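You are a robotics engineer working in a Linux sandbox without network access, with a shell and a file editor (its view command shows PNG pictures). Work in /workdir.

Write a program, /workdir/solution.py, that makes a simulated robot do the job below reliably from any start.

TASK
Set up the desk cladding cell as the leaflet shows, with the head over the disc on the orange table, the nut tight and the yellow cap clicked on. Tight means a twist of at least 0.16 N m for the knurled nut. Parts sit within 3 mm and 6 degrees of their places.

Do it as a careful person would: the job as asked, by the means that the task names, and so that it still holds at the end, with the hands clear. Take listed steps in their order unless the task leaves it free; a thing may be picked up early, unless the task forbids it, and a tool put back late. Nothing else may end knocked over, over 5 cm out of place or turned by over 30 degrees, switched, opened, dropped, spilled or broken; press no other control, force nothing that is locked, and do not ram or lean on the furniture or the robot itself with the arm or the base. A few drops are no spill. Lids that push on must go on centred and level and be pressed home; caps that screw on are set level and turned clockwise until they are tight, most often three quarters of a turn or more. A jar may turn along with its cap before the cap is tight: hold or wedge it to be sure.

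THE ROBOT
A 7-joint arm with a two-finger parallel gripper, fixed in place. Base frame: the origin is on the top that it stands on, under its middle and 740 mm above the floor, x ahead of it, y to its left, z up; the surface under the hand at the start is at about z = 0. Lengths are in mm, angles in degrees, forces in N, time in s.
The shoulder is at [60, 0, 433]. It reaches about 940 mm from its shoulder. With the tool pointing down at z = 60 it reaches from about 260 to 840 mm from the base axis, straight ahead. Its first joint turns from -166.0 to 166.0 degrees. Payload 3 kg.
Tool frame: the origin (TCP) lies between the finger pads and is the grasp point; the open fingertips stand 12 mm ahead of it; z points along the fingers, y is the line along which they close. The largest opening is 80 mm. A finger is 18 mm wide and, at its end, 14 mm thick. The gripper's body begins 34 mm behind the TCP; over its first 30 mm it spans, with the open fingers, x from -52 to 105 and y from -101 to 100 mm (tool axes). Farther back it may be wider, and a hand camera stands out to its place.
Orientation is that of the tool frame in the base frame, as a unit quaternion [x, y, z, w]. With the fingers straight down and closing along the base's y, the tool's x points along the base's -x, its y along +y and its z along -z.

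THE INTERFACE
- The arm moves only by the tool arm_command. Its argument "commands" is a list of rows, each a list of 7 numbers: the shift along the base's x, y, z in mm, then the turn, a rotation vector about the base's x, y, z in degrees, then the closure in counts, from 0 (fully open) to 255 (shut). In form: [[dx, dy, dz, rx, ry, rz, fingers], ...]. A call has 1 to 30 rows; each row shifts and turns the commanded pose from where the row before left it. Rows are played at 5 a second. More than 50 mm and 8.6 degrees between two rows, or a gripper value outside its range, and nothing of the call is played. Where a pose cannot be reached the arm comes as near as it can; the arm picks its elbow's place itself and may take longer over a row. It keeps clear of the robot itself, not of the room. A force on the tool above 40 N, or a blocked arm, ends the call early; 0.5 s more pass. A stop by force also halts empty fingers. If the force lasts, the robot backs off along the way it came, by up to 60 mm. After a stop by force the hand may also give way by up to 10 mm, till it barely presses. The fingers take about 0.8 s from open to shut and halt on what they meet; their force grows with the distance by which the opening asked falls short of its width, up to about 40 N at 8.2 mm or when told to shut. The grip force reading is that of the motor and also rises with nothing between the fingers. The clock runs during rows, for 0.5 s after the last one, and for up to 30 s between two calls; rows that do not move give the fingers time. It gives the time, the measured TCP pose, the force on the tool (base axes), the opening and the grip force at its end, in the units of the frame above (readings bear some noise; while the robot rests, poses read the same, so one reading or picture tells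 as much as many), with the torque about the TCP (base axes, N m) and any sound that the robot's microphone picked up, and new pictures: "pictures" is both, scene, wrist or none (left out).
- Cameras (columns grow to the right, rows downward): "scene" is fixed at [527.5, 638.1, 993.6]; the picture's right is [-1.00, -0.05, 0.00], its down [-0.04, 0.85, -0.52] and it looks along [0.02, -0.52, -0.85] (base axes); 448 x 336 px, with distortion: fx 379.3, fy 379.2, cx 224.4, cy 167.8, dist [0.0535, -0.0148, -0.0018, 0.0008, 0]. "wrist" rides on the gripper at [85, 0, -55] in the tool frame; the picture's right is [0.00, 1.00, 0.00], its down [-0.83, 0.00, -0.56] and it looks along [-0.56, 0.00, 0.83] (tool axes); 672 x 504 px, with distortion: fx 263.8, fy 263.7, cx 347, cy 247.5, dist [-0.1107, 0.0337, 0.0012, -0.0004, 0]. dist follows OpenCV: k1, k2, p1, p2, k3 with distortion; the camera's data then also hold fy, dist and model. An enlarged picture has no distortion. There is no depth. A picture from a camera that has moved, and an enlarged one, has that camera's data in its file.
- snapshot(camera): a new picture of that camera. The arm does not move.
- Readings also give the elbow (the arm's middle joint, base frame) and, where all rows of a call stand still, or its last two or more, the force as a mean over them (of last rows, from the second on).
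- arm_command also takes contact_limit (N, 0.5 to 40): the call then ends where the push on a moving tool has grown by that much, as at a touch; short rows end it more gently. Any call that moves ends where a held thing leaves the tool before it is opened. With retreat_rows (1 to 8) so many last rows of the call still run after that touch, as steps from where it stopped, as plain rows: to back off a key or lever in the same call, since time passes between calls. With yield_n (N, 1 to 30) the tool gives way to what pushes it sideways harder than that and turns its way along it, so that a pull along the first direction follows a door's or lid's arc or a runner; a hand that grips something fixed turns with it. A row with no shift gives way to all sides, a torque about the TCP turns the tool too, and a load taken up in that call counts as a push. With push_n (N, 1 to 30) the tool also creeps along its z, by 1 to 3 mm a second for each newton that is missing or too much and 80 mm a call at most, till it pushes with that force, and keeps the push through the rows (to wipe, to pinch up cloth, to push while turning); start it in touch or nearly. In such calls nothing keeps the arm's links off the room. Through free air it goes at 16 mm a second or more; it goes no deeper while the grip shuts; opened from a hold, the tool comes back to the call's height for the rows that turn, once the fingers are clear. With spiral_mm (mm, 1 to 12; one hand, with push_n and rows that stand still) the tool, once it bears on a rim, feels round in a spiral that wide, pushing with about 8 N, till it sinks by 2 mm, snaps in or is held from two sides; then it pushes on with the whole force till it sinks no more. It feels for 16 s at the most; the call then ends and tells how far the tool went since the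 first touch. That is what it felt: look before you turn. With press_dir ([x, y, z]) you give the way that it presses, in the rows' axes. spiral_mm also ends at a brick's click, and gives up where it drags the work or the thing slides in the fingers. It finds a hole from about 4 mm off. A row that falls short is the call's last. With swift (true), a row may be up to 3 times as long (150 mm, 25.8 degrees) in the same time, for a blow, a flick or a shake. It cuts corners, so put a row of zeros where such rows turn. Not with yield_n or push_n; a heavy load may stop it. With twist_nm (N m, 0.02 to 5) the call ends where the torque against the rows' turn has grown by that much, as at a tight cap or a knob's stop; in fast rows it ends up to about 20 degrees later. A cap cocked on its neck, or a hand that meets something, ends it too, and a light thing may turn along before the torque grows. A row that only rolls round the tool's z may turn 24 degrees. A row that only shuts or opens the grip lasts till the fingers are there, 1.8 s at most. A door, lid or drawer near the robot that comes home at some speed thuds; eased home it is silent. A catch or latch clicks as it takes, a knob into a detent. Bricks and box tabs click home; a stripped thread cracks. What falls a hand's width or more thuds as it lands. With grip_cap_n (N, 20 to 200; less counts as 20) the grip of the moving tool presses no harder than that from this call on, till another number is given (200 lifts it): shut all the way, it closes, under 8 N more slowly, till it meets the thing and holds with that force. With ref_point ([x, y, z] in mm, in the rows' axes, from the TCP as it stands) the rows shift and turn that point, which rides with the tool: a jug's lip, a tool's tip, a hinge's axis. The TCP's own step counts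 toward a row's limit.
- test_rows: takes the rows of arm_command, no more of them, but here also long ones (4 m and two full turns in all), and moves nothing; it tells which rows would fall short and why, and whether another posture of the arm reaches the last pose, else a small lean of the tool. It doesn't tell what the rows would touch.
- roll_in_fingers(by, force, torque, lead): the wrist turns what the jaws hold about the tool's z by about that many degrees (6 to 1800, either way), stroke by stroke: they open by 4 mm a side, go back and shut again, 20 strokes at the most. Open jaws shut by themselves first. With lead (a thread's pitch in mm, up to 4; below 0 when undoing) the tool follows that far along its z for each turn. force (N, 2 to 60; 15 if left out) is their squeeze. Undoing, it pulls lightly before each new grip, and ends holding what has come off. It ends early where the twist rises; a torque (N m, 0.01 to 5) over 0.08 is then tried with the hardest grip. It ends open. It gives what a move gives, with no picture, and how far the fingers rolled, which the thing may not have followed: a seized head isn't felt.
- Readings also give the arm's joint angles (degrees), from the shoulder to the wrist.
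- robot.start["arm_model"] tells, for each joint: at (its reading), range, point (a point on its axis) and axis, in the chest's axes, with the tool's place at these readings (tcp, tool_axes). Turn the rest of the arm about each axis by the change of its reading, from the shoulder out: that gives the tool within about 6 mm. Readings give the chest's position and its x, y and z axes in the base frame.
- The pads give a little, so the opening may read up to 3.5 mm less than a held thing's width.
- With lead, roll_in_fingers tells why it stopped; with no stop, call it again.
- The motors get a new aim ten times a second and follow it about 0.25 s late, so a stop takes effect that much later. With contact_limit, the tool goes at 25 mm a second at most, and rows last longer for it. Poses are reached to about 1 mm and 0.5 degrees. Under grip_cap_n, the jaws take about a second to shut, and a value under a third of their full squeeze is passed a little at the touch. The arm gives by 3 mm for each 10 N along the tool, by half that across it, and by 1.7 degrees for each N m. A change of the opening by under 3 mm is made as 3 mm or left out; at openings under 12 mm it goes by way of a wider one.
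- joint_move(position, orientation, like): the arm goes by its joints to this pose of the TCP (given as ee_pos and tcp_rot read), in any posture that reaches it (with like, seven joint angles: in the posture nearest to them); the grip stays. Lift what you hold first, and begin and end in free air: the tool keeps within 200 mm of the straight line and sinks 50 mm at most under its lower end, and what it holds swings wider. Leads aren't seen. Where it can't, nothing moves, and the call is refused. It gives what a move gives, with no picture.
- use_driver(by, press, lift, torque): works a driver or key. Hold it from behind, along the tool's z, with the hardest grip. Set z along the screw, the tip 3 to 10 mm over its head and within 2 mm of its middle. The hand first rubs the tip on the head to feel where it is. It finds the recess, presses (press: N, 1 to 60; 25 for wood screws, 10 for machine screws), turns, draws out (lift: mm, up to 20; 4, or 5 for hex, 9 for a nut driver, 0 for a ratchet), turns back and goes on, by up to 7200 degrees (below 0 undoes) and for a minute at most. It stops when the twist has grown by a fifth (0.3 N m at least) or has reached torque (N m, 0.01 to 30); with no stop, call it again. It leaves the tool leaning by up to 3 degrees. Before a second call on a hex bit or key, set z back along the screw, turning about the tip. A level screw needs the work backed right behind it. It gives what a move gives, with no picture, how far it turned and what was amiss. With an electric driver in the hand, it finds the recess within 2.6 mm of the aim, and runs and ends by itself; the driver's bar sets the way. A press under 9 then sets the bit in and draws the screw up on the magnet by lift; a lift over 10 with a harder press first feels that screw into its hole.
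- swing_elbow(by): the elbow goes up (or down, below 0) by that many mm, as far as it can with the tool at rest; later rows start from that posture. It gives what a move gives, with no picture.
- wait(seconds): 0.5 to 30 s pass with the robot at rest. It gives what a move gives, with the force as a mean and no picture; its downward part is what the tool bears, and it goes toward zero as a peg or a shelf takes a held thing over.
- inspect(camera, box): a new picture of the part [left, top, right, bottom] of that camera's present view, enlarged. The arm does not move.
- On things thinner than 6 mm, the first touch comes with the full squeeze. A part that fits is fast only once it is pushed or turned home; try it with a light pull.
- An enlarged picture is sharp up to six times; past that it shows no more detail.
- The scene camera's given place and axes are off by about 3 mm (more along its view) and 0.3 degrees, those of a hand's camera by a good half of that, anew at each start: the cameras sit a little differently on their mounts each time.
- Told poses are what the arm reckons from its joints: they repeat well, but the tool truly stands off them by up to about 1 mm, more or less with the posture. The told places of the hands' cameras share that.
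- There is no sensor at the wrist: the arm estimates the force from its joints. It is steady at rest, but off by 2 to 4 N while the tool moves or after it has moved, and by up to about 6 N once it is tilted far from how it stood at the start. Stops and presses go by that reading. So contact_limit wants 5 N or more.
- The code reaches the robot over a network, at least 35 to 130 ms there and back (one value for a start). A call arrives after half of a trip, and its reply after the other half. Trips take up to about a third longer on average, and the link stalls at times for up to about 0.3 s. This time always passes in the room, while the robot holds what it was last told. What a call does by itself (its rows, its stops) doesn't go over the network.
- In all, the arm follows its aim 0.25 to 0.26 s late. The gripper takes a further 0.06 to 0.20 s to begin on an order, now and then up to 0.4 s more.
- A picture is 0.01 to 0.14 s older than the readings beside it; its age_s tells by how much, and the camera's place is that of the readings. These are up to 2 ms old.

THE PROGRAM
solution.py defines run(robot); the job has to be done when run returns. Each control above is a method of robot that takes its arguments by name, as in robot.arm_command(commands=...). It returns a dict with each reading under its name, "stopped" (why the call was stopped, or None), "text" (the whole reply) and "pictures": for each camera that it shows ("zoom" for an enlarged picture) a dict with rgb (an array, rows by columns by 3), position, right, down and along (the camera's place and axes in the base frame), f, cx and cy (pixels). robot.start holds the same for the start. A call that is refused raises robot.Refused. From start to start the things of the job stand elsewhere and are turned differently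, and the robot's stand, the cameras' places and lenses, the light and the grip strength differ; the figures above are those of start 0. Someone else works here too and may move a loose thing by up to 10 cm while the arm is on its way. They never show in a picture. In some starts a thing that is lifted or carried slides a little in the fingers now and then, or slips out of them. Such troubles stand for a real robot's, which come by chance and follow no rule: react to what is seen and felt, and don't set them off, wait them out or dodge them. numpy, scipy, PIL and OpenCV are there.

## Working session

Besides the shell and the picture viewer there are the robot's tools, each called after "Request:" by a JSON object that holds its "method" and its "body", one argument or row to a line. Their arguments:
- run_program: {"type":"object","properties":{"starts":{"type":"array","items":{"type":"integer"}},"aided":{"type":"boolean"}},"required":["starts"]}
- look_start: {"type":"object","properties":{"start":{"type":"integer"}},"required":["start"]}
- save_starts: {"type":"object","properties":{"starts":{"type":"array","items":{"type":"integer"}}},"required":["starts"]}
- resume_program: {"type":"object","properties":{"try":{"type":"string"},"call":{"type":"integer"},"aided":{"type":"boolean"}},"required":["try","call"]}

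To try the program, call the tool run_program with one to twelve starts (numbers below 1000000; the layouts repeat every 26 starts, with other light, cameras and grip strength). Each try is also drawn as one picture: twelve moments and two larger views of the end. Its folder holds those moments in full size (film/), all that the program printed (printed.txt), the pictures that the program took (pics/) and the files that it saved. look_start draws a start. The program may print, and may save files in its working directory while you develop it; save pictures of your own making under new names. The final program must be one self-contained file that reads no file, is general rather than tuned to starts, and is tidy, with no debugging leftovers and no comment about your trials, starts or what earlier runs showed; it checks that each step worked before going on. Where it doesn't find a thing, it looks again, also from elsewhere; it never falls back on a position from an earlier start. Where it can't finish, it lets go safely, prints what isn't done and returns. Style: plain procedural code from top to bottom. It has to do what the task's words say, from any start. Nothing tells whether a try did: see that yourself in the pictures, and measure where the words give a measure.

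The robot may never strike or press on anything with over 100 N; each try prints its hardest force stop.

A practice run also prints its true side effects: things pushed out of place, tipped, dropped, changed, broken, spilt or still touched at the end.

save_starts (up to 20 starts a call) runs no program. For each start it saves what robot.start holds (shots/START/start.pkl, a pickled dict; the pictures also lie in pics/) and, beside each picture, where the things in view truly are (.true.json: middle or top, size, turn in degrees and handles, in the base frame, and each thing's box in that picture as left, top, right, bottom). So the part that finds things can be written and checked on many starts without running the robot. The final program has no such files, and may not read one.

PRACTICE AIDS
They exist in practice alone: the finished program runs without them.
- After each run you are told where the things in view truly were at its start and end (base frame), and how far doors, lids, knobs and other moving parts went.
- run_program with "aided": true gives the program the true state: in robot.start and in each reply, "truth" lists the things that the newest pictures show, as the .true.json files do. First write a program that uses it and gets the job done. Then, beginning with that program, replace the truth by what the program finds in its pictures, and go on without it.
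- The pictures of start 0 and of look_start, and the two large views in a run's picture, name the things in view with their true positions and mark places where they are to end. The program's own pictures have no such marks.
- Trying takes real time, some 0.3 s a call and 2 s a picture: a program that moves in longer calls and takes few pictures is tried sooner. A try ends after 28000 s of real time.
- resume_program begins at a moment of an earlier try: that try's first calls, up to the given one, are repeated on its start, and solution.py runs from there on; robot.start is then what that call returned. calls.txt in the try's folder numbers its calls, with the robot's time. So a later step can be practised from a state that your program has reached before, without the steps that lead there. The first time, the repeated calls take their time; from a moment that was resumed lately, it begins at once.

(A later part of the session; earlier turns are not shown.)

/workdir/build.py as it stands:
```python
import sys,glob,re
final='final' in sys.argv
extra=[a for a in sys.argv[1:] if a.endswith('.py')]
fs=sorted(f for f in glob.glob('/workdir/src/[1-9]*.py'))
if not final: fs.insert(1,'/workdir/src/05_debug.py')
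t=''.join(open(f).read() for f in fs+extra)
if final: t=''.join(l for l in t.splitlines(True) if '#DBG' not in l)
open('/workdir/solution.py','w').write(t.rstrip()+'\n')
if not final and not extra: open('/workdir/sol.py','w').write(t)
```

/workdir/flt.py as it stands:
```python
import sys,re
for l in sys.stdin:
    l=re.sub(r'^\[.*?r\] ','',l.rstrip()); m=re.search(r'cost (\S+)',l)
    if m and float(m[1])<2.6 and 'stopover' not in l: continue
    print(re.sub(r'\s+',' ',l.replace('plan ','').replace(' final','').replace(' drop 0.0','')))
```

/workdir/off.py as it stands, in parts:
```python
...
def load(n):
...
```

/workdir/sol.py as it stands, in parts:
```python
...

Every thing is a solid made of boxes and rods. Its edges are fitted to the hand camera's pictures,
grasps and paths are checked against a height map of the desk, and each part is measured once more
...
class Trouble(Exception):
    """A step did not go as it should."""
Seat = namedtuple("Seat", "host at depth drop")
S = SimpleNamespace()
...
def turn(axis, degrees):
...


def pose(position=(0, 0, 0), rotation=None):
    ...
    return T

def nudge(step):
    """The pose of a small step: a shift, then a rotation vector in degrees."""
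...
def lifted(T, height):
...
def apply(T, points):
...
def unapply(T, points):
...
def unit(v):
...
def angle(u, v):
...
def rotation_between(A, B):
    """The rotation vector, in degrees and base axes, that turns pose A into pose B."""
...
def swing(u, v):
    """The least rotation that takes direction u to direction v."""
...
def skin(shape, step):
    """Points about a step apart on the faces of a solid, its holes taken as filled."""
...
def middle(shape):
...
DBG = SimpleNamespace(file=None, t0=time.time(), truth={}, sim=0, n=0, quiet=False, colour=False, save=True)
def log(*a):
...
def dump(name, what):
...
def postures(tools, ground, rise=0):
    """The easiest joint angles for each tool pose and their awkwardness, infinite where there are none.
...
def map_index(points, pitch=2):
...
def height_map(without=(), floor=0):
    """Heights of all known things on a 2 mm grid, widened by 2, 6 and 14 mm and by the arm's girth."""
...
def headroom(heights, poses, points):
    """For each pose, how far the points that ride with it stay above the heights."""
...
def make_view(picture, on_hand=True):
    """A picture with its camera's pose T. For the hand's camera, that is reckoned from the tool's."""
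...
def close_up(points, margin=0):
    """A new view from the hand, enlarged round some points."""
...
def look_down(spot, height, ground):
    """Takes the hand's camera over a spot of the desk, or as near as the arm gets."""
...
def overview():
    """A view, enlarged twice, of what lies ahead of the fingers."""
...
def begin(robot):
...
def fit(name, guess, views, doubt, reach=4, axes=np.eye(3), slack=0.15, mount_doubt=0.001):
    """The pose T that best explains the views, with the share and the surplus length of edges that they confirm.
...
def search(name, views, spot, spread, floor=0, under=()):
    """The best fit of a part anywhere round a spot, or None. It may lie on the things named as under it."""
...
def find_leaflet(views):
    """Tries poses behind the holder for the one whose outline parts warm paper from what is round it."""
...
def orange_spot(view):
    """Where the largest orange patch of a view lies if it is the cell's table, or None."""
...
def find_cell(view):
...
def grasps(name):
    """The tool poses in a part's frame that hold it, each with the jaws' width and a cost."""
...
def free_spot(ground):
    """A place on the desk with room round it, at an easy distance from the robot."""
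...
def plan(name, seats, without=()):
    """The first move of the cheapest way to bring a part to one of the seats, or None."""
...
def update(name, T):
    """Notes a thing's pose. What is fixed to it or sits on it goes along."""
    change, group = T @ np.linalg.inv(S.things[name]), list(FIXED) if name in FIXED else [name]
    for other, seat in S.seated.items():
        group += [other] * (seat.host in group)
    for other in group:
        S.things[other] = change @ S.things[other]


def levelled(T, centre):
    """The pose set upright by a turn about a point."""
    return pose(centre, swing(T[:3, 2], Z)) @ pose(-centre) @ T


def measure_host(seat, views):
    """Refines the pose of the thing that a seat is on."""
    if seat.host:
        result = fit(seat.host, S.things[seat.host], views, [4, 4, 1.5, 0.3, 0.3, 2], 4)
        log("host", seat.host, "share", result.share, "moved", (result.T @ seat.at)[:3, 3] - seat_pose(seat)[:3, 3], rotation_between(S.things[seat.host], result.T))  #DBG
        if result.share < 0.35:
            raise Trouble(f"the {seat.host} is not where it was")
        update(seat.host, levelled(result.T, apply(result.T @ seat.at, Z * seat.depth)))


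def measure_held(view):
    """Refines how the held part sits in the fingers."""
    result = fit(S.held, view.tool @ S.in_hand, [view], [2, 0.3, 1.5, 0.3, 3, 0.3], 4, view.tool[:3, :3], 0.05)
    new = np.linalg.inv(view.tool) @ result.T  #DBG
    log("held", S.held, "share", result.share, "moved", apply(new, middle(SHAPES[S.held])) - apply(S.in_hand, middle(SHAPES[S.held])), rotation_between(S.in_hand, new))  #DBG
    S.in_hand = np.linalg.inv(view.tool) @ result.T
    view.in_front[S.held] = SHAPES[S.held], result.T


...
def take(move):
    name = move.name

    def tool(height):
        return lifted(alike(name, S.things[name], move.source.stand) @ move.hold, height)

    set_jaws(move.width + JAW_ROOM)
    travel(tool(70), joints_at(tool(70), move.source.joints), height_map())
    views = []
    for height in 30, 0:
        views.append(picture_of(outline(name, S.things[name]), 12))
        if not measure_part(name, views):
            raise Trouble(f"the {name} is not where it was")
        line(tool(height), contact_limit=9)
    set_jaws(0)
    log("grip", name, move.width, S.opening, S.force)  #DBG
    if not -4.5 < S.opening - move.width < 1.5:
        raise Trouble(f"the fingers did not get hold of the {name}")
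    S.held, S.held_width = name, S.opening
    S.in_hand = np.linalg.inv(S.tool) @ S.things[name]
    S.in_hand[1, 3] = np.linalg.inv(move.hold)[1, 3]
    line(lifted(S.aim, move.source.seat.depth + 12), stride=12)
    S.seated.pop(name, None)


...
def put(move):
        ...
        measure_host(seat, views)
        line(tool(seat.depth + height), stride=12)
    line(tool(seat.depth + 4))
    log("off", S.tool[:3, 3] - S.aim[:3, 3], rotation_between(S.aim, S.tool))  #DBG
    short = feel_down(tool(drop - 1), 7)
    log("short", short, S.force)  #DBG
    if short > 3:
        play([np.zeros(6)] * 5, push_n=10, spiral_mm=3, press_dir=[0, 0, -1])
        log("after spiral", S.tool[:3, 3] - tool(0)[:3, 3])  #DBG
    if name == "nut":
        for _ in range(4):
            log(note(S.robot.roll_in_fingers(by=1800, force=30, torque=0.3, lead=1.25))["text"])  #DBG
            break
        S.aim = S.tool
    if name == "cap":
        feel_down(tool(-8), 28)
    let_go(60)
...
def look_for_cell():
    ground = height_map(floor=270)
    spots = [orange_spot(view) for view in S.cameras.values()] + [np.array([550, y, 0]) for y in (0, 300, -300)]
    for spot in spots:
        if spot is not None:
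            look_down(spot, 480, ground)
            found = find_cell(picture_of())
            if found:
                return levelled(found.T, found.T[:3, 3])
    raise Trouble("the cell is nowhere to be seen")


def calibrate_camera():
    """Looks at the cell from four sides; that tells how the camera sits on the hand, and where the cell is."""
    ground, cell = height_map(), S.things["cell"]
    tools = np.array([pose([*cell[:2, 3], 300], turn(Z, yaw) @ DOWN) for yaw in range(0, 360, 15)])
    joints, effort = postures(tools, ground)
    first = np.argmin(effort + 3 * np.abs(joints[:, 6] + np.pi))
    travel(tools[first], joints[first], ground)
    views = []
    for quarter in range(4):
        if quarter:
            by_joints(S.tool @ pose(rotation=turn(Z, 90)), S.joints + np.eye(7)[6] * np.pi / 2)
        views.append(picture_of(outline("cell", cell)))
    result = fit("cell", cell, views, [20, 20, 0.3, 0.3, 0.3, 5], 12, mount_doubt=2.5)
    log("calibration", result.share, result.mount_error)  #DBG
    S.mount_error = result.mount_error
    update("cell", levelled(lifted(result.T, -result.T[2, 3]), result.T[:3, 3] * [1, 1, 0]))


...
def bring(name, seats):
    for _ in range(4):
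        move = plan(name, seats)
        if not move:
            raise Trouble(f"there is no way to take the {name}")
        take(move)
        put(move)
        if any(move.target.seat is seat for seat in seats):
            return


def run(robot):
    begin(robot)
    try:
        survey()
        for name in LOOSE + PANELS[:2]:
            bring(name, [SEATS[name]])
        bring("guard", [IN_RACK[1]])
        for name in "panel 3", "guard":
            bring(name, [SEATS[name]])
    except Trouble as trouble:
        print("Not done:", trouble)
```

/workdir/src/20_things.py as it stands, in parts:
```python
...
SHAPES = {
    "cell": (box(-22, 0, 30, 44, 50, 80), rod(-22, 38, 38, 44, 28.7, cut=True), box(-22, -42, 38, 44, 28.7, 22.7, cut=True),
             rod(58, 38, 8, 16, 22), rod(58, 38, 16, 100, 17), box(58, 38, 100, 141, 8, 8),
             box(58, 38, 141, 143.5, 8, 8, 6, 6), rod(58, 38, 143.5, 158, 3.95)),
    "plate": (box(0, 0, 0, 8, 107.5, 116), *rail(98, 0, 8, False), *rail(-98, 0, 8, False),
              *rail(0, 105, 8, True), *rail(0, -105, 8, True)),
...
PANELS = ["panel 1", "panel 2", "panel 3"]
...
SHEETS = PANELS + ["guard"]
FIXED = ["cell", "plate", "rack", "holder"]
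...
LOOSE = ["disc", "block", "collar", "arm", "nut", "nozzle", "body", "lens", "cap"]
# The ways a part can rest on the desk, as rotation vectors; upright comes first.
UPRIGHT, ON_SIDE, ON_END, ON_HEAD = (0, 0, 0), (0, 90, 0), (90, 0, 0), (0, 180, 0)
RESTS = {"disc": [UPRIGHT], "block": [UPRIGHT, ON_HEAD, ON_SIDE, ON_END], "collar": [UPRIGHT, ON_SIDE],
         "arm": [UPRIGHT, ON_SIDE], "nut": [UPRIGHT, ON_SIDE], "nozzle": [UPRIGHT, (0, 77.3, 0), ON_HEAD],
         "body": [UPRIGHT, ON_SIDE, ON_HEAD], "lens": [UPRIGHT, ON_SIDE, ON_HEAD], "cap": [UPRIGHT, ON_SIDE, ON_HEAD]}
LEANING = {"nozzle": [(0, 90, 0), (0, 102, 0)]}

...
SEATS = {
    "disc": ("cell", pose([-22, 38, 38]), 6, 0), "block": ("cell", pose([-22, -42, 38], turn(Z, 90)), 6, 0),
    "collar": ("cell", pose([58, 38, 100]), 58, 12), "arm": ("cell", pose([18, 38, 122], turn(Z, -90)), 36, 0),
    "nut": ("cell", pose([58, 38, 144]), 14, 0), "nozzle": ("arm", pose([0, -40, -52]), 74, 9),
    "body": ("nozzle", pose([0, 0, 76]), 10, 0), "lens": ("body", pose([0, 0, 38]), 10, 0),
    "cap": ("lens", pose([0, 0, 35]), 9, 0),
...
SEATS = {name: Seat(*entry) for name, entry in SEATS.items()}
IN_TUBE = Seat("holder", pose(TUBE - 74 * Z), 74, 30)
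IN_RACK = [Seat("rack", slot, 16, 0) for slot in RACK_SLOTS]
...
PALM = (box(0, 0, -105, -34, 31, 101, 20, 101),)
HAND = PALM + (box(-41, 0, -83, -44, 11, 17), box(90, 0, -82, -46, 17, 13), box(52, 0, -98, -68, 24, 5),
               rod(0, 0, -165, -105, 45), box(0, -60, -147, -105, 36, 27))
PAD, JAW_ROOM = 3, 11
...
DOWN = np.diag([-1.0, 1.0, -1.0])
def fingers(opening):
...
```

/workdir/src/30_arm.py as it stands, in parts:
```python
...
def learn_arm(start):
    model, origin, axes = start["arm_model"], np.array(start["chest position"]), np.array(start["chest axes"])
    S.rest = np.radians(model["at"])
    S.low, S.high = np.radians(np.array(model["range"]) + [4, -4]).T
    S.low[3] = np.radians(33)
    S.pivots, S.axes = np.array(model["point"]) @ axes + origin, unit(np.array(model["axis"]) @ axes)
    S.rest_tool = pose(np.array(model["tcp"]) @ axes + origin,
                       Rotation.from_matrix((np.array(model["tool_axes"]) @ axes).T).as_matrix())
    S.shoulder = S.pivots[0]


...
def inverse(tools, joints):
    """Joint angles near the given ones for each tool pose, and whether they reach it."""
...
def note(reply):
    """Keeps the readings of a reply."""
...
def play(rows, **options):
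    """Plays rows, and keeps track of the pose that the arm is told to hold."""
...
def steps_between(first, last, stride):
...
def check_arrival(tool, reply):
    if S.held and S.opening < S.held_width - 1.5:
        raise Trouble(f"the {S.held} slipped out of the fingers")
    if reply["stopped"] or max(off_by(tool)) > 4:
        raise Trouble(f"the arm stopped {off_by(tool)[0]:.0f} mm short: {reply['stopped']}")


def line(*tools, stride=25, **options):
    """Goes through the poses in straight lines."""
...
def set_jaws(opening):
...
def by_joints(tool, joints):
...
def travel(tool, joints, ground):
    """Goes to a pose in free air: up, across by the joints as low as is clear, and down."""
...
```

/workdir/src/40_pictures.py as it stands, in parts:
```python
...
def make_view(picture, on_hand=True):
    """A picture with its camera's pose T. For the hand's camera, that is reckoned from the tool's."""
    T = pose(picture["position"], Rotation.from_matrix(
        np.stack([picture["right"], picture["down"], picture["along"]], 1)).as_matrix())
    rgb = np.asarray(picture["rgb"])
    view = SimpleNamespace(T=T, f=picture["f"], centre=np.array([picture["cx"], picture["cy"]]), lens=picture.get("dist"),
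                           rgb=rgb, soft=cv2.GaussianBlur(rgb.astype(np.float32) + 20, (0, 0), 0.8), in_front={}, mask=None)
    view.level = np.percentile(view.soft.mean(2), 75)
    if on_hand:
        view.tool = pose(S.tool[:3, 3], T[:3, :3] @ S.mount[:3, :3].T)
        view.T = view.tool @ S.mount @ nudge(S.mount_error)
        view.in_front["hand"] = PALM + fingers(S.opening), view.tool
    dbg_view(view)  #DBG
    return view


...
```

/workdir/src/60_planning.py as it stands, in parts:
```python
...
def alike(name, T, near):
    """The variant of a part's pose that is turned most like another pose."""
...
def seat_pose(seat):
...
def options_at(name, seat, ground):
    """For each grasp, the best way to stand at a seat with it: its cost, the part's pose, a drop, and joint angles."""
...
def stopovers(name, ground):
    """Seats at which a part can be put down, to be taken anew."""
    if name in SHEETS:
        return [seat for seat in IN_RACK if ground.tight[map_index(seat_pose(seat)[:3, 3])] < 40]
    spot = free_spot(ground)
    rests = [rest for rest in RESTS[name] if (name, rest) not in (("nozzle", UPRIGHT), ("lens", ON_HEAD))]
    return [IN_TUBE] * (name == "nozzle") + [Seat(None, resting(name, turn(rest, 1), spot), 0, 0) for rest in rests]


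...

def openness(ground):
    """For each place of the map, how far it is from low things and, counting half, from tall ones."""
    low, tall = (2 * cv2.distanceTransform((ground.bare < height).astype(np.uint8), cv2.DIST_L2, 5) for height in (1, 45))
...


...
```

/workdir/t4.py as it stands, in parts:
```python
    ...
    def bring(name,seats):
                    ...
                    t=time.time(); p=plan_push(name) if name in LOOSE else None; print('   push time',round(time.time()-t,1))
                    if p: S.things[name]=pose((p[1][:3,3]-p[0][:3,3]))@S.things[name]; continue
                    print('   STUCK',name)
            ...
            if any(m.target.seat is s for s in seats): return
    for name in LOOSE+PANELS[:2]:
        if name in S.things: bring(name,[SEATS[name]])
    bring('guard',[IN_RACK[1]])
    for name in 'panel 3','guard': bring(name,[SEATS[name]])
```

```bash
cd /workdir && python3 - <<'EOF'
p='src/60_planning.py'; t=open(p).read()
t=t[:t.index('def openness')]+'''def corridors(points, ground):
    """The headings and lengths by which a part can slide over the desk, each with the room that it gains."""
    low, tall = (2 * cv2.distanceTransform((ground.bare < height).astype(np.uint8), cv2.DIST_L2, 5) for height in (1, 45))
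    room, lengths = np.minimum(low, 30) + np.minimum(tall, 130) / 2, np.arange(0, 101, 5)
    for heading in range(0, 360, 5):
        moved = points + lengths[:, None, None] * (turn(Z, heading) @ X)
        rubbing = (moved[..., 2] + 3 < ground.bare[map_index(moved)]).sum(1)
        merit = room[map_index(moved)].mean(1) - np.abs(np.linalg.norm(moved[:, 0, :2] - S.shoulder[:2], axis=1) - 520) / 15
        for k in 8, 14, 20:
            if rubbing[:k + 1].max() <= rubbing[0] + 2 and merit[k] > merit[0] + 3:
                yield heading, lengths[k], merit[k] - merit[0]


def plan_push(name):
    """A stroke of one finger that pushes a part into the open: its two ends, joint angles and an opening; or None."""
    ground, crowded = height_map([name]), height_map()
    points, centre = apply(S.things[name], skin(SHAPES[name], 5)), apply(S.things[name], middle(SHAPES[name]))
    strokes = product(corridors(points, ground), (90, 270, 0, 180), range(-20, 21, 5), ((0, 0), (78, -1), (78, 1)))
    for (heading, length, _), spin, lean, (opening, side) in sorted(strokes, key=lambda s: abs(s[2]) / 5 + 2 * abs(s[3][1]) - s[0][2]):
        way, R = turn(Z, heading) @ X, turn(Z, heading + spin) @ turn(Y, lean) @ DOWN
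        jaws, hand = skin(fingers(opening), 4), skin(HAND, 9)
        finger = jaws[jaws[:, 1] * side >= 0] @ R.T
        height = points[:, 2].min() + 4 - finger[:, 2].min()
        rear = ((points - centre) @ way).min() - (finger[finger[:, 2] + height < points[:, 2].max()] @ way).max()
        tools = np.array([pose([*centre[:2], height] + way * (rear + step), R) for step in range(-6, length + 1, 4)])
        checks = (crowded, tools[:1], jaws, 1.4), (crowded, tools[:3], hand, 4.4), (ground, tools, jaws, 1.4), (ground, tools, hand, 4.4)
        if (spin % 180 or not side) and all(headroom(heights.tight, *what).min() > need for heights, *what, need in checks):
            joints, effort = postures(tools[[0, -1]], ground, 70)
            if effort.max() < 6 and np.abs(joints[0] - joints[1]).max() < 1:
                log("push", name, tools[0, :3, 3], tools[-1, :3, 3], spin, lean, opening)  #DBG
                return tools[0], tools[-1], joints[0], opening


def hemmed_in_later(name):
    """Whether the parts that go on before this one would leave no way to take it."""
    if name not in S.things or np.linalg.norm(unapply(S.things["cell"], S.things[name][:3, 3])[:2]) > 240:
        return False
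    now = dict(S.things)
    for other in LOOSE[:LOOSE.index(name)]:
        S.things[other] = seat_pose(SEATS[other])
    ground = height_map([other for other in LOOSE[LOOSE.index(name):]])
    S.things = now
    return np.isinf(options_at(name, Seat(None, now[name], 30, 0), ground).cost).all()
'''
open(p,'w').write(t)
p='t4.py'; t=open(p).read()
t=t.replace('''    for name in LOOSE+PANELS[:2]:
''','''    for name in LOOSE+PANELS[:2]:
        if name=='arm':
            for o in LOOSE[4:]:
                if hemmed_in_later(o): print('   hemmed',o); bring(o,stopovers(o,height_map([o]))[:1])
''').replace("(p[1][:3,3]-p[0][:3,3])","(p[1][:3,3]-p[0][:3,3])*.9")
open(p,'w').write(t)
EOF
python3 build.py; (python3 t4.py 4 13 18 | python3 flt.py > tmp/a.txt 2>&1 &  python3 t4.py 8 15 | python3 flt.py > tmp/b.txt 2>&1; wait); cat tmp/a.txt tmp/b.txt
```

```text
== start 4
 NO PLAN nozzle
 push time 2.4
 STUCK nozzle
panel 1 to plate cost 2.93 0.77 0.0 grip [-40. 0. 121.] leans [0, 0] askew [0, 0]
== start 13
 NO PLAN block
 blocker nozzle
nut to None stopover cost 6.46 1.36 0.59 grip [ 0. 0. 15.] leans [20, 20] askew [0, 0]
 NO PLAN cap
push cap [379.49 722. 16.74] [275.49 722. 16.74] 270 -5 78
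 push time 1.6
panel 1 to plate cost 2.94 0.78 0.0 grip [ 40. 0. 121.] leans [0, 0] askew [0, 0]
== start 18
nut to None stopover cost 4.97 0.24 0.24 grip [ 0. 0. 15.] leans [10, 10] askew [0, 0]
cap to lens cost 6.83 3.16 2.87 grip [ 0. 0. 15.] leans [40, 40] askew [0, 0]
panel 1 to plate cost 2.79 0.63 0.0 grip [-40. 0. 121.] leans [0, 0] askew [0, 0]
== start 8
arm to None stopover cost 9.0 0.0 0.0 grip [ 0. -57.9 13. ] leans [0, 0] askew [0, 0]
 NO PLAN nut
 blocker nozzle
 NO PLAN nozzle
 push time 1.1
 STUCK nozzle
 NO PLAN nozzle
 push time 6.5
 STUCK nozzle
== start 15
 NO PLAN nut
 blocker body
panel 1 to plate cost 3.63 0.4 0.26 grip [-60. 0. 121.] leans [10, 10] askew [0, 0]
guard to plate cost 5.3 0.89 2.65 grip [30. 0. 48.] leans [0, 0] askew [0, 0] drop 11.4
```

```bash
cd /workdir && cat > t9.py <<'EOF'
from off import *
def setup(n):
    start=pickle.load(open(f'shots/{n}/start.pkl','rb')); DBG.quiet=True; begin(SimpleNamespace(start=start)); DBG.quiet=False
    S.things=pickle.load(open(f'tmp/things{n}.pkl','rb'))
setup(8)
for k in LOOSE[:4]: S.things[k]=seat_pose(SEATS[k]); S.seated[k]=SEATS[k]
g=height_map(['nozzle']); holds,w,c=grasps('nozzle'); print(free_spot(g))
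for seat in [Seat(None,S.things['nozzle'],30,0)]+stopovers('nozzle',g)[2:]:
    o=options_at('nozzle',seat,g); ok=np.isfinite(o.cost)
    print(seat.host,seat.at[:3,2].round(1),[(int(round(apply(h,PAD*Z)[2])),int(round(angle(-Z,h[:3,2])))) for h in holds[ok]])
print(plan('nozzle',[IN_TUBE]) is None)
setup(4)
for k in LOOSE[:5]: S.things[k]=seat_pose(SEATS[k]); S.seated[k]=SEATS[k]
g=height_map(['nozzle']); P=apply(S.things['nozzle'],skin(SHAPES['nozzle'],5)); print(P[:,2].min(),[(h,l,round(m)) for h,l,m in corridors(P,g) if h%15==0], np.degrees(np.arctan2(*S.things['cell'][1::-1,0])))
EOF
python3 t9.py | sed 's/np.int64//g'
```

```text
[532.36 431.36   0.  ]
None [-0.  0. -1.] [(14, 170), (14, 160), (14, 150), (14, 140), (14, 130), (14, 130), (14, 140), (14, 150), (14, 160), (14, 170), (14, 180)]
None [ 0.  0. -1.] [(60, 130), (60, 120), (14, 170), (14, 160), (14, 150), (14, 140), (14, 130), (14, 120), (14, 130), (14, 140), (14, 150), (14, 160), (14, 170), (14, 180)]
True
-3.1068916702359797 [(90, (70), 7), (90, (100), 19), (105, (40), 8), (105, (70), 18), (105, (100), 28), (120, (40), 15), (120, (70), 25), (120, (100), 36), (135, (40), 19), (135, (70), 31), (135, (100), 42), (150, (40), 23), (150, (70), 36), (150, (100), 47), (165, (40), 26), (165, (70), 40), (165, (100), 51), (180, (40), 28), (180, (70), 43), (180, (100), 53), (195, (40), 29), (195, (70), 45), (195, (100), 55), (210, (40), 29), (210, (70), 45), (210, (100), 56), (225, (40), 28), (225, (70), 43), (225, (100), 55), (240, (40), 25), (240, (70), 41), (240, (100), 53), (255, (40), 20), (255, (70), 37), (255, (100), 49), (270, (40), 11), (270, (70), 24), (270, (100), 35)] -0.22823654256467665
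```

```bash
cd /workdir && python3 - <<'EOF'
p='src/60_planning.py'; t=open(p).read()
t=t.replace('''    rests = [rest for rest in RESTS[name] if (name, rest) not in (("nozzle", UPRIGHT), ("lens", ON_HEAD))]
''','''    rests = [ON_CONE, TIP_UP] if name == "nozzle" else [rest for rest in RESTS[name] if rest != ON_HEAD]
''')
t=t.replace("height = points[:, 2].min() + 4 - finger","height = max(points[:, 2].min(), 0) + 4 - finger")
open(p,'w').write(t)
p='src/20_things.py'; t=open(p).read()
t=t.replace('''UPRIGHT, ON_SIDE, ON_END, ON_HEAD = (0, 0, 0), (0, 90, 0), (90, 0, 0), (0, 180, 0)
''','''UPRIGHT, ON_SIDE, ON_END, ON_HEAD = (0, 0, 0), (0, 90, 0), (90, 0, 0), (0, 180, 0)
ON_CONE, TIP_UP = (0, 77.3, 0), (0, 102, 0)
''').replace('[UPRIGHT, (0, 77.3, 0), ON_HEAD]','[UPRIGHT, ON_CONE, ON_HEAD]').replace('[(0, 90, 0), (0, 102, 0)]}','[ON_SIDE, TIP_UP]}')
open(p,'w').write(t)
p='src/30_arm.py'; t=open(p).read()
t=t.replace('''    if S.held and S.opening < S.held_width - 1.5:
        raise Trouble(f"the {S.held} slipped out of the fingers")''','''    if S.held and S.opening < S.held_width - 2:
        raise Trouble(f"the {S.held} slipped in the fingers")''')
open(p,'w').write(t)
EOF
cat > src/70_handling.py <<'EOF'


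# ---------------------------------------------------------------- measuring close up

def outline(name, T):
    return apply(T, skin(SHAPES[name], 12))


def mismatch(name, T, other):
    """How far apart a part's middle is in two poses, and by how much it is turned."""
    centre = middle(SHAPES[name])
    return np.linalg.norm(apply(T, centre) - apply(other, centre)), np.linalg.norm(rotation_between(alike(name, T, other), other))


def update(name, T):
    """Notes a thing's pose. What is fixed to it or sits on it goes along."""
    change, group = T @ np.linalg.inv(S.things[name]), list(FIXED) if name in FIXED else [name]
    for other, seat in S.seated.items():
        group += [other] * (seat.host in group)
    for other in group:
        S.things[other] = change @ S.things[other]


def levelled(T, centre):
    """The pose set upright by a turn about a point."""
    return pose(centre, swing(T[:3, 2], Z)) @ pose(-centre) @ T


def forget(name):
    S.things.pop(name, None)
    S.seated.pop(name, None)


def measure_host(seat, views):
    """Refines the pose of the thing that a seat is on."""
    lean = 0.3 if seat.host in FIXED else 1
    result = fit(seat.host, S.things[seat.host], views, [4, 4, 1.5, lean, lean, 2], 4)
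    log("host", seat.host, "share", result.share, "moved", (result.T @ seat.at)[:3, 3] - seat_pose(seat)[:3, 3], rotation_between(S.things[seat.host], result.T))  #DBG
    if result.share > 0.3:
        update(seat.host, levelled(result.T, apply(result.T @ seat.at, Z * seat.depth)))


def measure_held(view):
    """Refines how the held part sits in the fingers."""
    result = fit(S.held, view.tool @ S.in_hand, [view], [2, 0.3, 1.5, 0.3, 2, 0.3], 4, view.tool[:3, :3], 0.05)
    new = np.linalg.inv(view.tool) @ result.T  #DBG
    log("held", S.held, "share", result.share, "moved", apply(new, middle(SHAPES[S.held])) - apply(S.in_hand, middle(SHAPES[S.held])), rotation_between(S.in_hand, new))  #DBG
    S.in_hand = np.linalg.inv(view.tool) @ result.T
    view.in_front[S.held] = SHAPES[S.held], result.T


def measure_part(name, views):
    """Adds a close view of a part and refines its pose; a part that is not there is forgotten."""
    before = S.things[name]
    views.append(close_up(outline(name, before), 12))
    result = fit(name, before, views, [5, 5, 1.5, 1.5, 1.5, 3], 5)
    log("part", name, "share", result.share, result.newest, "moved", apply(result.T, middle(SHAPES[name])) - apply(before, middle(SHAPES[name])), rotation_between(before, result.T))  #DBG
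    if result.newest < 0.35 and name not in SHEETS:
        forget(name)
        raise Trouble(f"the {name} is not where it was")
    S.things[name] = result.T


# ---------------------------------------------------------------- taking and putting

def come_over(tool, joints):
    travel(tool, inverse(tool[None], joints[None])[0][0], height_map())


def feel_down(tool, force):
    """Goes slowly to a pose till something pushes back."""
    return play(steps_between(S.aim, tool, 1.5), contact_limit=force)


def take(move):
    name, planned = move.name, S.things[move.name]

    def tool(height):
        return lifted(S.things[name] @ move.source.stance @ move.hold, height)

    askew = 25 * abs(tool(0)[2, 1])
    set_jaws(move.width + JAW_ROOM + askew)
    come_over(tool(70), move.source.joints)
    views = []
    for height in 30, 0:
        measure_part(name, views)
        if max(mismatch(name, S.things[name], planned)) > 5:
            raise Trouble(f"the {name} lies a little differently")
        line(tool(height), contact_limit=9)
    set_jaws(0)
    log("grip", name, move.width, S.opening, S.force)  #DBG
    if not -4.5 < S.opening - move.width < 2 + askew or S.opening < 1.5:
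        set_jaws(move.width + JAW_ROOM + askew)
        raise Trouble(f"the fingers did not get hold of the {name}")
    miss = np.linalg.inv(S.tool) @ tool(0)
    S.in_hand = nudge(np.append(miss[:3, 3], rotation_between(pose(), miss)) * [1, 0, 1, 0, 1, 0]) @ np.linalg.inv(move.hold)
    S.held, S.held_width = name, min(S.opening, move.width)
    S.seated.pop(name, None)
    line(lifted(S.aim, move.source.seat.depth + 12), stride=12)


def let_go(rise=60):
    S.things[S.held], S.held = S.tool @ S.in_hand, None
    set_jaws(S.held_width + JAW_ROOM + 1)
    line(lifted(S.aim, rise), stride=15)


def line_up(end):
    """Measures the held part and its seat from two heights, and steers the part down to just over the seat's mouth."""
    def stand(height):
        return lifted(seat_pose(end.seat) @ end.stance, end.seat.depth + height)

    views, trim = [], np.zeros(3)
    for height in 55, 12:
        line(stand(height) @ np.linalg.inv(S.in_hand), stride=12)
        views.append(close_up(np.concatenate([outline(S.held, S.tool @ S.in_hand), outline(S.held, stand(0))]), 22))
        measure_held(views[-1])
        if end.seat.host:
            measure_host(end.seat, views)
    for height in 8, 5, 2.5:
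        line(pose(trim) @ stand(height) @ np.linalg.inv(S.in_hand))
        log("   steer", (stand(height) - S.tool @ S.in_hand)[:3, 3], trim)  #DBG
        trim += (stand(height) - S.tool @ S.in_hand)[:3, 3] * [0.8, 0.8, 0]
    return trim


def lower(end):
    """Lowers the held part into its seat, and tells whether it went in."""
    trim = line_up(end)
    goal = lifted(seat_pose(end.seat) @ end.stance, end.drop + LAST_BIT.get(S.held, 0) * (end.seat is SEATS[S.held]))

    def short():
        return (S.tool @ S.in_hand - goal)[2, 3]

    feel_down(pose(trim - Z * (1.5 if end.drop == 0 else 0)) @ goal @ np.linalg.inv(S.in_hand), 7)
    log("short", short(), "off", (S.tool @ S.in_hand - goal)[:2, 3], S.force)  #DBG
    if short() > 2.5 and end.seat.host and short() > 3 * end.drop:
        play([np.zeros(6)] * 5, push_n=10, spiral_mm=3, press_dir=[0, 0, -1])
        log("after spiral", (S.tool @ S.in_hand - goal)[:3, 3])  #DBG
    check_arrival(S.tool, {"stopped": None})
    return short() < 2.5 or not end.seat.host


def tighten_nut():
    for _ in range(5):
        reply = note(S.robot.roll_in_fingers(by=1800, force=30, torque=0.3, lead=1.25))
        log(reply["text"].split("chest axes")[1], list(reply))  #DBG
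        if reply["stopped"]:
            break
    S.aim = S.tool


def click_cap():
    reply = feel_down(lifted(S.aim, -14), 28)
    log(reply["text"].split("chest axes")[1], list(reply))  #DBG


def put(move, end):
    name, seat = move.name, end.seat
    come_over(lifted(seat_pose(seat) @ end.stance, seat.depth + 55) @ np.linalg.inv(S.in_hand), end.joints)
    if not any(lower(end) for _ in range(3)):
        raise Trouble(f"the {name} does not go in")
    if seat is SEATS["nut"]:
        tighten_nut()
    if seat is SEATS["cap"]:
        click_cap()
    let_go()
    if seat.host:
        S.things[name] = alike(name, seat_pose(seat), S.things[name])
    measure_part(name, [])
    if seat.host:
        log("seated", name, *mismatch(name, S.things[name], seat_pose(seat)))  #DBG
        if name not in SHEETS and max(mismatch(name, S.things[name], seat_pose(seat))) > 3:
            raise Trouble(f"the {name} does not sit right")
        S.seated[name] = seat


def push(name):
    stroke = plan_push(name)
    if not stroke:
        raise Trouble(f"there is no way to take the {name}")
    start, end, joints, opening = stroke
    set_jaws(opening)
    come_over(lifted(start, 70), joints)
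    before = S.things[name]
    measure_part(name, [])
    shift = pose((S.things[name] - before)[:3, 3] * [1, 1, 0])
    line(shift @ start, contact_limit=9)
    line(shift @ end, contact_limit=12)
    line(pose(8 * unit((start - end)[:3, 3])) @ S.aim, lifted(S.aim, 70))
    S.things[name] = pose(0.9 * (end - start)[:3, 3]) @ S.things[name]
    look_again(name)
EOF
cat > src/80_job.py <<'EOF'


# ---------------------------------------------------------------- looking round

def look_for_cell():
    ground = height_map(floor=270)
    spots = [orange_spot(view) for view in S.cameras.values()] + [np.array([550, y, 0]) for y in (0, 300, -300)]
    for spot in spots:
        if spot is not None:
            look_down(spot, 480, ground)
            found = find_cell(make_view(S.robot.snapshot(camera="wrist")["pictures"]["wrist"]))
            if found:
                return levelled(found.T, found.T[:3, 3])
    raise Trouble("the cell is nowhere to be seen")


def calibrate_camera():
    """Looks at the cell from four sides; that tells how the camera sits on the hand, and where the cell is."""
    ground, cell = height_map(), S.things["cell"]
    tools = np.array([pose([*cell[:2, 3], 300], turn(Z, yaw) @ DOWN) for yaw in range(0, 360, 15)])
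    joints, effort = postures(tools, ground)
    first = np.argmin(effort + 3 * np.abs(joints[:, 6] + np.pi))
    travel(tools[first], joints[first], ground)
    views = []
    for quarter in range(4):
        if quarter:
            by_joints(S.aim @ pose(rotation=turn(Z, 90)), S.joints + np.eye(7)[6] * np.pi / 2)
        views.append(close_up(outline("cell", cell)))
    result = fit("cell", cell, views, [20, 20, 0.3, 0.3, 0.3, 5], 12, mount_doubt=2.5)
    log("calibration", result.share, result.mount_error, (S.mount @ nudge(result.mount_error))[:3, 3])  #DBG
    S.mount_error = result.mount_error
    update("cell", levelled(lifted(result.T, -result.T[2, 3]), result.T[:3, 3] * [1, 1, 0]))


def views_of_desk(shift=0):
    ground, views = height_map(floor=100), []
    for x, y in (80, -20), (80, 200), (80, 420), (-170, 420), (-170, 200), (-170, -20):
        look_down(apply(S.things["cell"], [x + shift, y + shift, 0]), 480, ground)
        views.append(overview())
    return views


def find_parts(views, spot, spread):
    """Checks the loose parts against the views, and searches round a spot for those that are not in their places."""
    for name in "arm", "body", "nozzle", "cap", "nut", "lens", "disc", "block", "collar":
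        if name not in S.things:
            found = search(name, views, spot, spread)
            if found:
                S.things[name] = found.T


def survey():
    cell = look_for_cell()
    S.things.update({name: cell for name in FIXED}, leaflet=cell @ pose([170, 320, 0], turn(Y, 27)))
    for name, seat in zip(["guard"] + PANELS, IN_RACK):
        S.things[name], S.seated[name] = seat_pose(seat), seat
    calibrate_camera()
    views = views_of_desk()
    del S.things["leaflet"]
    S.things["leaflet"] = find_leaflet(views)
    find_parts(views, apply(S.things["cell"], [-20, 190, 0]), 432)
    dump("things", S.things)  #DBG


def look_again(name):
    """Finds a part anew: first round where it was last, then all over the desk."""
    forget(name)
    spot = S.tool[:3, 3] * [1, 1, 0]
    look_down(spot, 400, height_map(floor=100))
    find_parts([overview()], spot, 200)
    for shift in 0, 60:
        if name not in S.things:
            find_parts(views_of_desk(shift), apply(S.things["cell"], [-20, 190, 0]), 432)
    if name not in S.things:
        raise Trouble(f"the {name} is nowhere to be seen")


# ---------------------------------------------------------------- the job

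def recover(move):
    """After a mishap: puts back what is still held, and takes the hand up."""
    if S.held and S.opening < 1.5:
        forget(S.held)
        S.held = None
    line(lifted(S.tool, 60), stride=15)
    if S.held:
        put(move, SimpleNamespace(**{**vars(move.source), "seat": Seat(None, move.source.seat.at, 0, 0)}))


def set_aside(name):
    bring(name, stopovers(name, height_map([name]))[0], False)


def make_way(name, seat):
    for other in LOOSE:
        near = other in S.things and np.linalg.norm((S.things[other] - S.things[name])[:3, 3]) < 170
        if near and other != name and other not in S.seated and plan(name, [seat], [other]):
            return set_aside(other)
    push(name)


def bring(name, seat, clear_way=True):
    """Brings a part to a seat, by way of stopovers if need be, and tries again after mishaps."""
    for _ in range(9):
        if name not in S.things:
            look_again(name)
        move = plan(name, [seat])
        try:
            if not move:
                make_way(name, seat) if clear_way else push(name)
                continue
            take(move)
            put(move, move.target)
            if move.target.seat is seat:
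                return
        except Trouble as trouble:
            print("Trying again:", trouble)
            log("TROUBLE", trouble)  #DBG
            recover(move)
    raise Trouble(f"the {name} could not be put in its place")


def run(robot):
    begin(robot)
    try:
        survey()
        for name in LOOSE + PANELS[:2]:
            if name == "arm":
                for other in filter(hemmed_in_later, LOOSE[4:]):
                    set_aside(other)
            bring(name, SEATS[name])
        bring("guard", IN_RACK[1])
        for name in "panel 3", "guard":
            bring(name, SEATS[name])
    except Trouble as trouble:
        print("Not done:", trouble)
EOF
python3 - <<'EOF'
p='/workdir/src/20_things.py'; t=open(p).read()
t=t.replace('''IN_TUBE = ''','''LAST_BIT = {"nut": 7, "cap": 3}
IN_TUBE = ''')
open(p,'w').write(t)
EOF
cat > lg.py <<'EOF'
import sys,re,glob
# usage: lg.py RUN [pattern] [-v]
run=sys.argv[1]; pat=sys.argv[2] if len(sys.argv)>2 else '.'
for f in sorted(glob.glob(f'/workdir/runs/{run}*/log.txt')):
    print('==',f.split('/')[-2])
    for l in open(f):
        l=re.sub(r'\s+',' ',l.strip()); l=re.sub(r'^\[(\d+)s \d+r\]',r'\1',l).replace('[ ','[').replace(' ]',']')
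        if re.match(r'\d+ \. ',l):
            m=re.search(r' q \[.*?\] ?(.*)',l)
            if '-v' not in sys.argv:
                if not m[1] or 'changed by as much as was asked' in m[1] and 'sound' not in m[1]: continue
                l=l.split(' F ')[0]+' '+m[1].split('; the commanded')[0]
        elif re.match(r'\d+ (cand|truth|travel|view|steer|cell)',l) and '-v' not in sys.argv and pat=='.': continue
        if re.search(pat,l): print(l[:260])
EOF
python3 build.py; python3 t4.py 4 8 | python3 flt.py
```

```text
== start 4
 NO PLAN nozzle
push nozzle [360.03 558.59 16. ] [360.03 634.59 16. ] 90 0 0
 push time 2.3
nozzle to None stopover cost 8.94 1.25 0.05 grip [ 0. 0. 60.] leans [2, 3] askew [0, 0]
nozzle to arm cost 4.08 0.53 3.55 grip [ 0. 0. 85.] leans [17, 60] askew [0, 0] drop 2.69
panel 1 to plate cost 2.93 0.77 0.0 grip [-40. 0. 121.] leans [0, 0] askew [0, 0]
== start 8
arm to None stopover cost 9.0 0.0 0.0 grip [ 0. -57.9 13. ] leans [0, 0] askew [0, 0]
 NO PLAN nut
 blocker nozzle
nozzle to None stopover cost 17.85 1.68 1.59 grip [ 0. 0. 14.] leans [40, 38] askew [0, 0]
nozzle to holder cost 7.2 2.76 4.44 grip [ 0. 0. 85.] leans [42, 60] askew [0, 0] drop 2.69
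 NO PLAN nozzle
 push time 5.9
 STUCK nozzle
```

Request:
{"method": "run_program", "body": {
  "starts": [0,2],
  "aided": true
}}

```text
start 0: the program crashed; ended at 7 s after 4 calls; force stops 0; side effects: none; picture: runs/010_start0/film.png
truly, at the start (base frame, mm): workpiece disc middle [571.0, 160.0, 9.0], turned 64.0 degrees; small die block middle [788.0, 310.0, 12.0], turned 57.0 degrees; height collar middle [670.0, -109.0, 11.0], turned 56.0 degrees; head arm middle [667.0, 284.0, 11.0], turned 40.0 degrees; powder nozzle middle [588.0, -25.0, 43.0], turned -173.0 degrees; head body middle [483.0, 335.0, 24.0], turned 131.0 degrees; lens barrel middle [663.0, 83.0, 26.0], turned -135.0 degrees; green screen panel middle [277.0, -182.0, 69.0], turned -45.0 degrees; green screen panel middle [238.0, -222.0, 69.0], turned -45.0 degrees; green screen panel middle [317.0, -143.0, 69.0], turned -45.0 degrees; gold spatter guard middle [356.0, -103.0, 32.0], turned -45.0 degrees; knurled nut middle [580.0, 247.0, 8.0], turned -36.0 degrees; yellow dust cap middle [367.0, 295.0, 8.0], turned 176.0 degrees
truly, at the end (base frame, mm): workpiece disc middle [571.0, 160.0, 9.0], turned 64.0 degrees; small die block middle [788.0, 310.0, 12.0], turned 57.0 degrees; height collar middle [670.0, -109.0, 11.0], turned 56.0 degrees; head arm middle [667.0, 284.0, 11.0], turned 40.0 degrees; powder nozzle middle [588.0, -25.0, 43.0], turned -173.0 degrees; head body middle [483.0, 335.0, 24.0], turned 131.0 degrees; lens barrel middle [663.0, 83.0, 26.0], turned -135.0 degrees; green screen panel middle [277.0, -182.0, 69.0], turned -45.0 degrees; green screen panel middle [238.0, -222.0, 69.0], turned -45.0 degrees; green screen panel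 middle [317.0, -143.0, 69.0], turned -45.0 degrees; gold spatter guard middle [356.0, -103.0, 32.0], turned -45.0 degrees; knurled nut middle [580.0, 247.0, 8.0], turned -36.0 degrees; yellow dust cap middle [367.0, 295.0, 8.0], turned 176.0 degrees
Traceback (most recent call last):
  File "solution.py", line 1369, in run
    survey()
    ~~~~~~^^
  File "solution.py", line 1300, in survey
    calibrate_camera()
    ~~~~~~~~~~~~~~~~^^
  File "solution.py", line 1271, in calibrate_camera
    views.append(close_up(outline("cell", cell)))
                 ~~~~~~~~^^^^^^^^^^^^^^^^^^^^^^^
  File "solution.py", line 632, in close_up
    return enlarged(np.concatenate([centre - half, centre + half]))
  File "solution.py", line 617, in enlarged
    view = make_view(note(S.robot.inspect(camera="wrist", box=np.round(frame).astype(int).tolist()))["pictures"]["zoom"])
                     ~~~~^^^^^^^^^^^^^^^^^^^^^^^^^^^^^^^^^^^^^^^^^^^^^^^^^^^^^^^^^^^^^^^^^^^^^^^^^^^
  File "solution.py", line 473, in note
    S.tool = pose(reply["ee_pos"], Rotation.from_quat(reply["tcp_rot"]).as_matrix())
                  ~~~~~^^^^^^^^^^
KeyError: 'ee_pos'

start 2: the program crashed; ended at 7 s after 4 calls; force stops 0; side effects: none; picture: runs/010_start2/film.png
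truly, at the start (base frame, mm): workpiece disc middle [402.0, -166.0, 9.0], turned -6.0 degrees; small die block middle [574.0, -287.0, 12.0], turned 97.0 degrees; height collar middle [693.0, -389.0, 11.0], turned -151.0 degrees; head arm middle [692.0, -130.0, 11.0], turned 156.0 degrees; powder nozzle middle [498.0, -250.0, 43.0], turned 4.0 degrees; head body middle [565.0, -487.0, 24.0], turned -104.0 degrees; lens barrel middle [437.0, -319.0, 22.0], turned -7.0 degrees; green screen panel middle [-33.0, -325.0, 69.0], turned -90.0 degrees; green screen panel middle [-89.0, -325.0, 69.0], turned -90.0 degrees; green screen panel middle [23.0, -325.0, 69.0], turned -90.0 degrees; gold spatter guard middle [79.0, -325.0, 32.0], turned -90.0 degrees; knurled nut middle [648.0, -251.0, 8.0], turned 144.0 degrees; yellow dust cap middle [550.0, -158.0, 8.0], turned 143.0 degrees
truly, at the end (base frame, mm): workpiece disc middle [402.0, -166.0, 9.0], turned -6.0 degrees; small die block middle [574.0, -287.0, 12.0], turned 97.0 degrees; height collar middle [693.0, -389.0, 11.0], turned -151.0 degrees; head arm middle [692.0, -130.0, 11.0], turned 156.0 degrees; powder nozzle middle [498.0, -250.0, 43.0], turned 4.0 degrees; head body middle [565.0, -487.0, 24.0], turned -104.0 degrees; lens barrel middle [437.0, -319.0, 22.0], turned -7.0 degrees; green screen panel middle [-33.0, -325.0, 69.0], turned -90.0 degrees; green screen panel middle [-89.0, -325.0, 69.0], turned -90.0 degrees; green screen panel middle [23.0, -325.0, 69.0], turned -90.0 degrees; gold spatter guard middle [79.0, -325.0, 32.0], turned -90.0 degrees; knurled nut middle [648.0, -251.0, 8.0], turned 144.0 degrees; yellow dust cap middle [550.0, -158.0, 8.0], turned 143.0 degrees
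Traceback (most recent call last):
  File "solution.py", line 1369, in run
    survey()
    ~~~~~~^^
  File "solution.py", line 1300, in survey
    calibrate_camera()
    ~~~~~~~~~~~~~~~~^^
  File "solution.py", line 1271, in calibrate_camera
    views.append(close_up(outline("cell", cell)))
                 ~~~~~~~~^^^^^^^^^^^^^^^^^^^^^^^
  File "solution.py", line 632, in close_up
    return enlarged(np.concatenate([centre - half, centre + half]))
  File "solution.py", line 617, in enlarged
    view = make_view(note(S.robot.inspect(camera="wrist", box=np.round(frame).astype(int).tolist()))["pictures"]["zoom"])
                     ~~~~^^^^^^^^^^^^^^^^^^^^^^^^^^^^^^^^^^^^^^^^^^^^^^^^^^^^^^^^^^^^^^^^^^^^^^^^^^^
  File "solution.py", line 473, in note
    S.tool = pose(reply["ee_pos"], Rotation.from_quat(reply["tcp_rot"]).as_matrix())
                  ~~~~~^^^^^^^^^^
KeyError: 'ee_pos'
```

```bash
cd /workdir && python3 - <<'EOF'
p='src/40_pictures.py'; t=open(p).read()
t=t.replace('note(S.robot.inspect(camera="wrist", box=np.round(frame).astype(int).tolist()))','S.robot.inspect(camera="wrist", box=np.round(frame).astype(int).tolist())')
t=t.replace('''        view.in_front["hand"] = PALM''','''        log("      view offset", T[:3, 3] - apply(view.tool, [85, 0, -55]))  #DBG
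        view.in_front["hand"] = PALM''')
open(p,'w').write(t)
EOF
python3 build.py; cat > t9.py <<'EOF'
from off import *
def setup(n):
    start=pickle.load(open(f'shots/{n}/start.pkl','rb')); DBG.quiet=True; begin(SimpleNamespace(start=start)); DBG.quiet=False
    S.things=pickle.load(open(f'tmp/things{n}.pkl','rb'))
setup(8)
for k in LOOSE[:5]: S.things[k]=seat_pose(SEATS[k]); S.seated[k]=SEATS[k]
g=height_map(['nozzle']); holds,w,c=grasps('nozzle'); print(seat_pose(IN_TUBE)[:3,3], unapply(S.things['cell'],S.things['leaflet'][:3,3]))
for seat in [Seat(None,seat_pose(IN_TUBE),74,0),Seat(None,seat_pose(IN_TUBE),50,0),IN_TUBE,SEATS['nozzle']]:
    o=options_at('nozzle',seat,g); ok=np.isfinite(o.cost)
    print(seat.host,[(int(round(apply(h,PAD*Z)[2])),int(round(angle(-Z,h[:3,2])*np.sign(h[0,2]))),round(float(c),1)) for h,c in zip(holds[ok],o.cost[ok])])
EOF
python3 t9.py
```

```text
[830.47 248.24  16.5 ] [221.27 268.12   0.05]
None []
None []
holder [(85, 60, 4.4), (85, 50, 2.9), (85, 40, 2.0), (85, 30, 1.3), (85, 20, 0.8), (85, 10, 0.3), (85, -10, 0.3), (85, -20, 0.8), (85, -30, 1.3), (85, -40, 2.0), (85, -50, 3.1), (85, -60, 4.1), (80, 60, 4.9), (80, 50, 3.4), (80, 40, 2.5), (80, 30, 1.8), (80, 20, 1.3), (80, 10, 0.8), (80, -10, 0.8), (80, -20, 1.3), (80, -30, 1.8), (80, -40, 2.5), (80, -50, 3.6), (80, -60, 4.6), (60, 60, 7.0), (60, 50, 5.4), (60, 30, 3.8), (60, 20, 3.3), (60, 10, 2.8), (60, -10, 2.8), (60, -20, 3.3), (60, -30, 3.8), (60, -50, 5.6), (60, -60, 6.6)]
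arm [(85, 60, 3.6), (85, 50, 2.7), (85, 40, 2.0), (85, 30, 1.3), (85, 20, 0.8), (85, 10, 0.3), (85, 0, 0.0), (85, -10, 0.3), (85, -20, 0.8), (85, -30, 1.3), (85, -40, 2.0), (85, -50, 2.7), (85, -60, 3.5), (80, 60, 4.1), (80, 50, 3.2), (80, 40, 2.5), (80, 30, 1.8), (80, 20, 1.3), (80, 10, 0.8), (80, 0, 0.4), (80, -10, 0.8), (80, -20, 1.3), (80, -30, 1.8), (80, -40, 2.5), (80, -50, 3.2), (80, -60, 4.0)]
```

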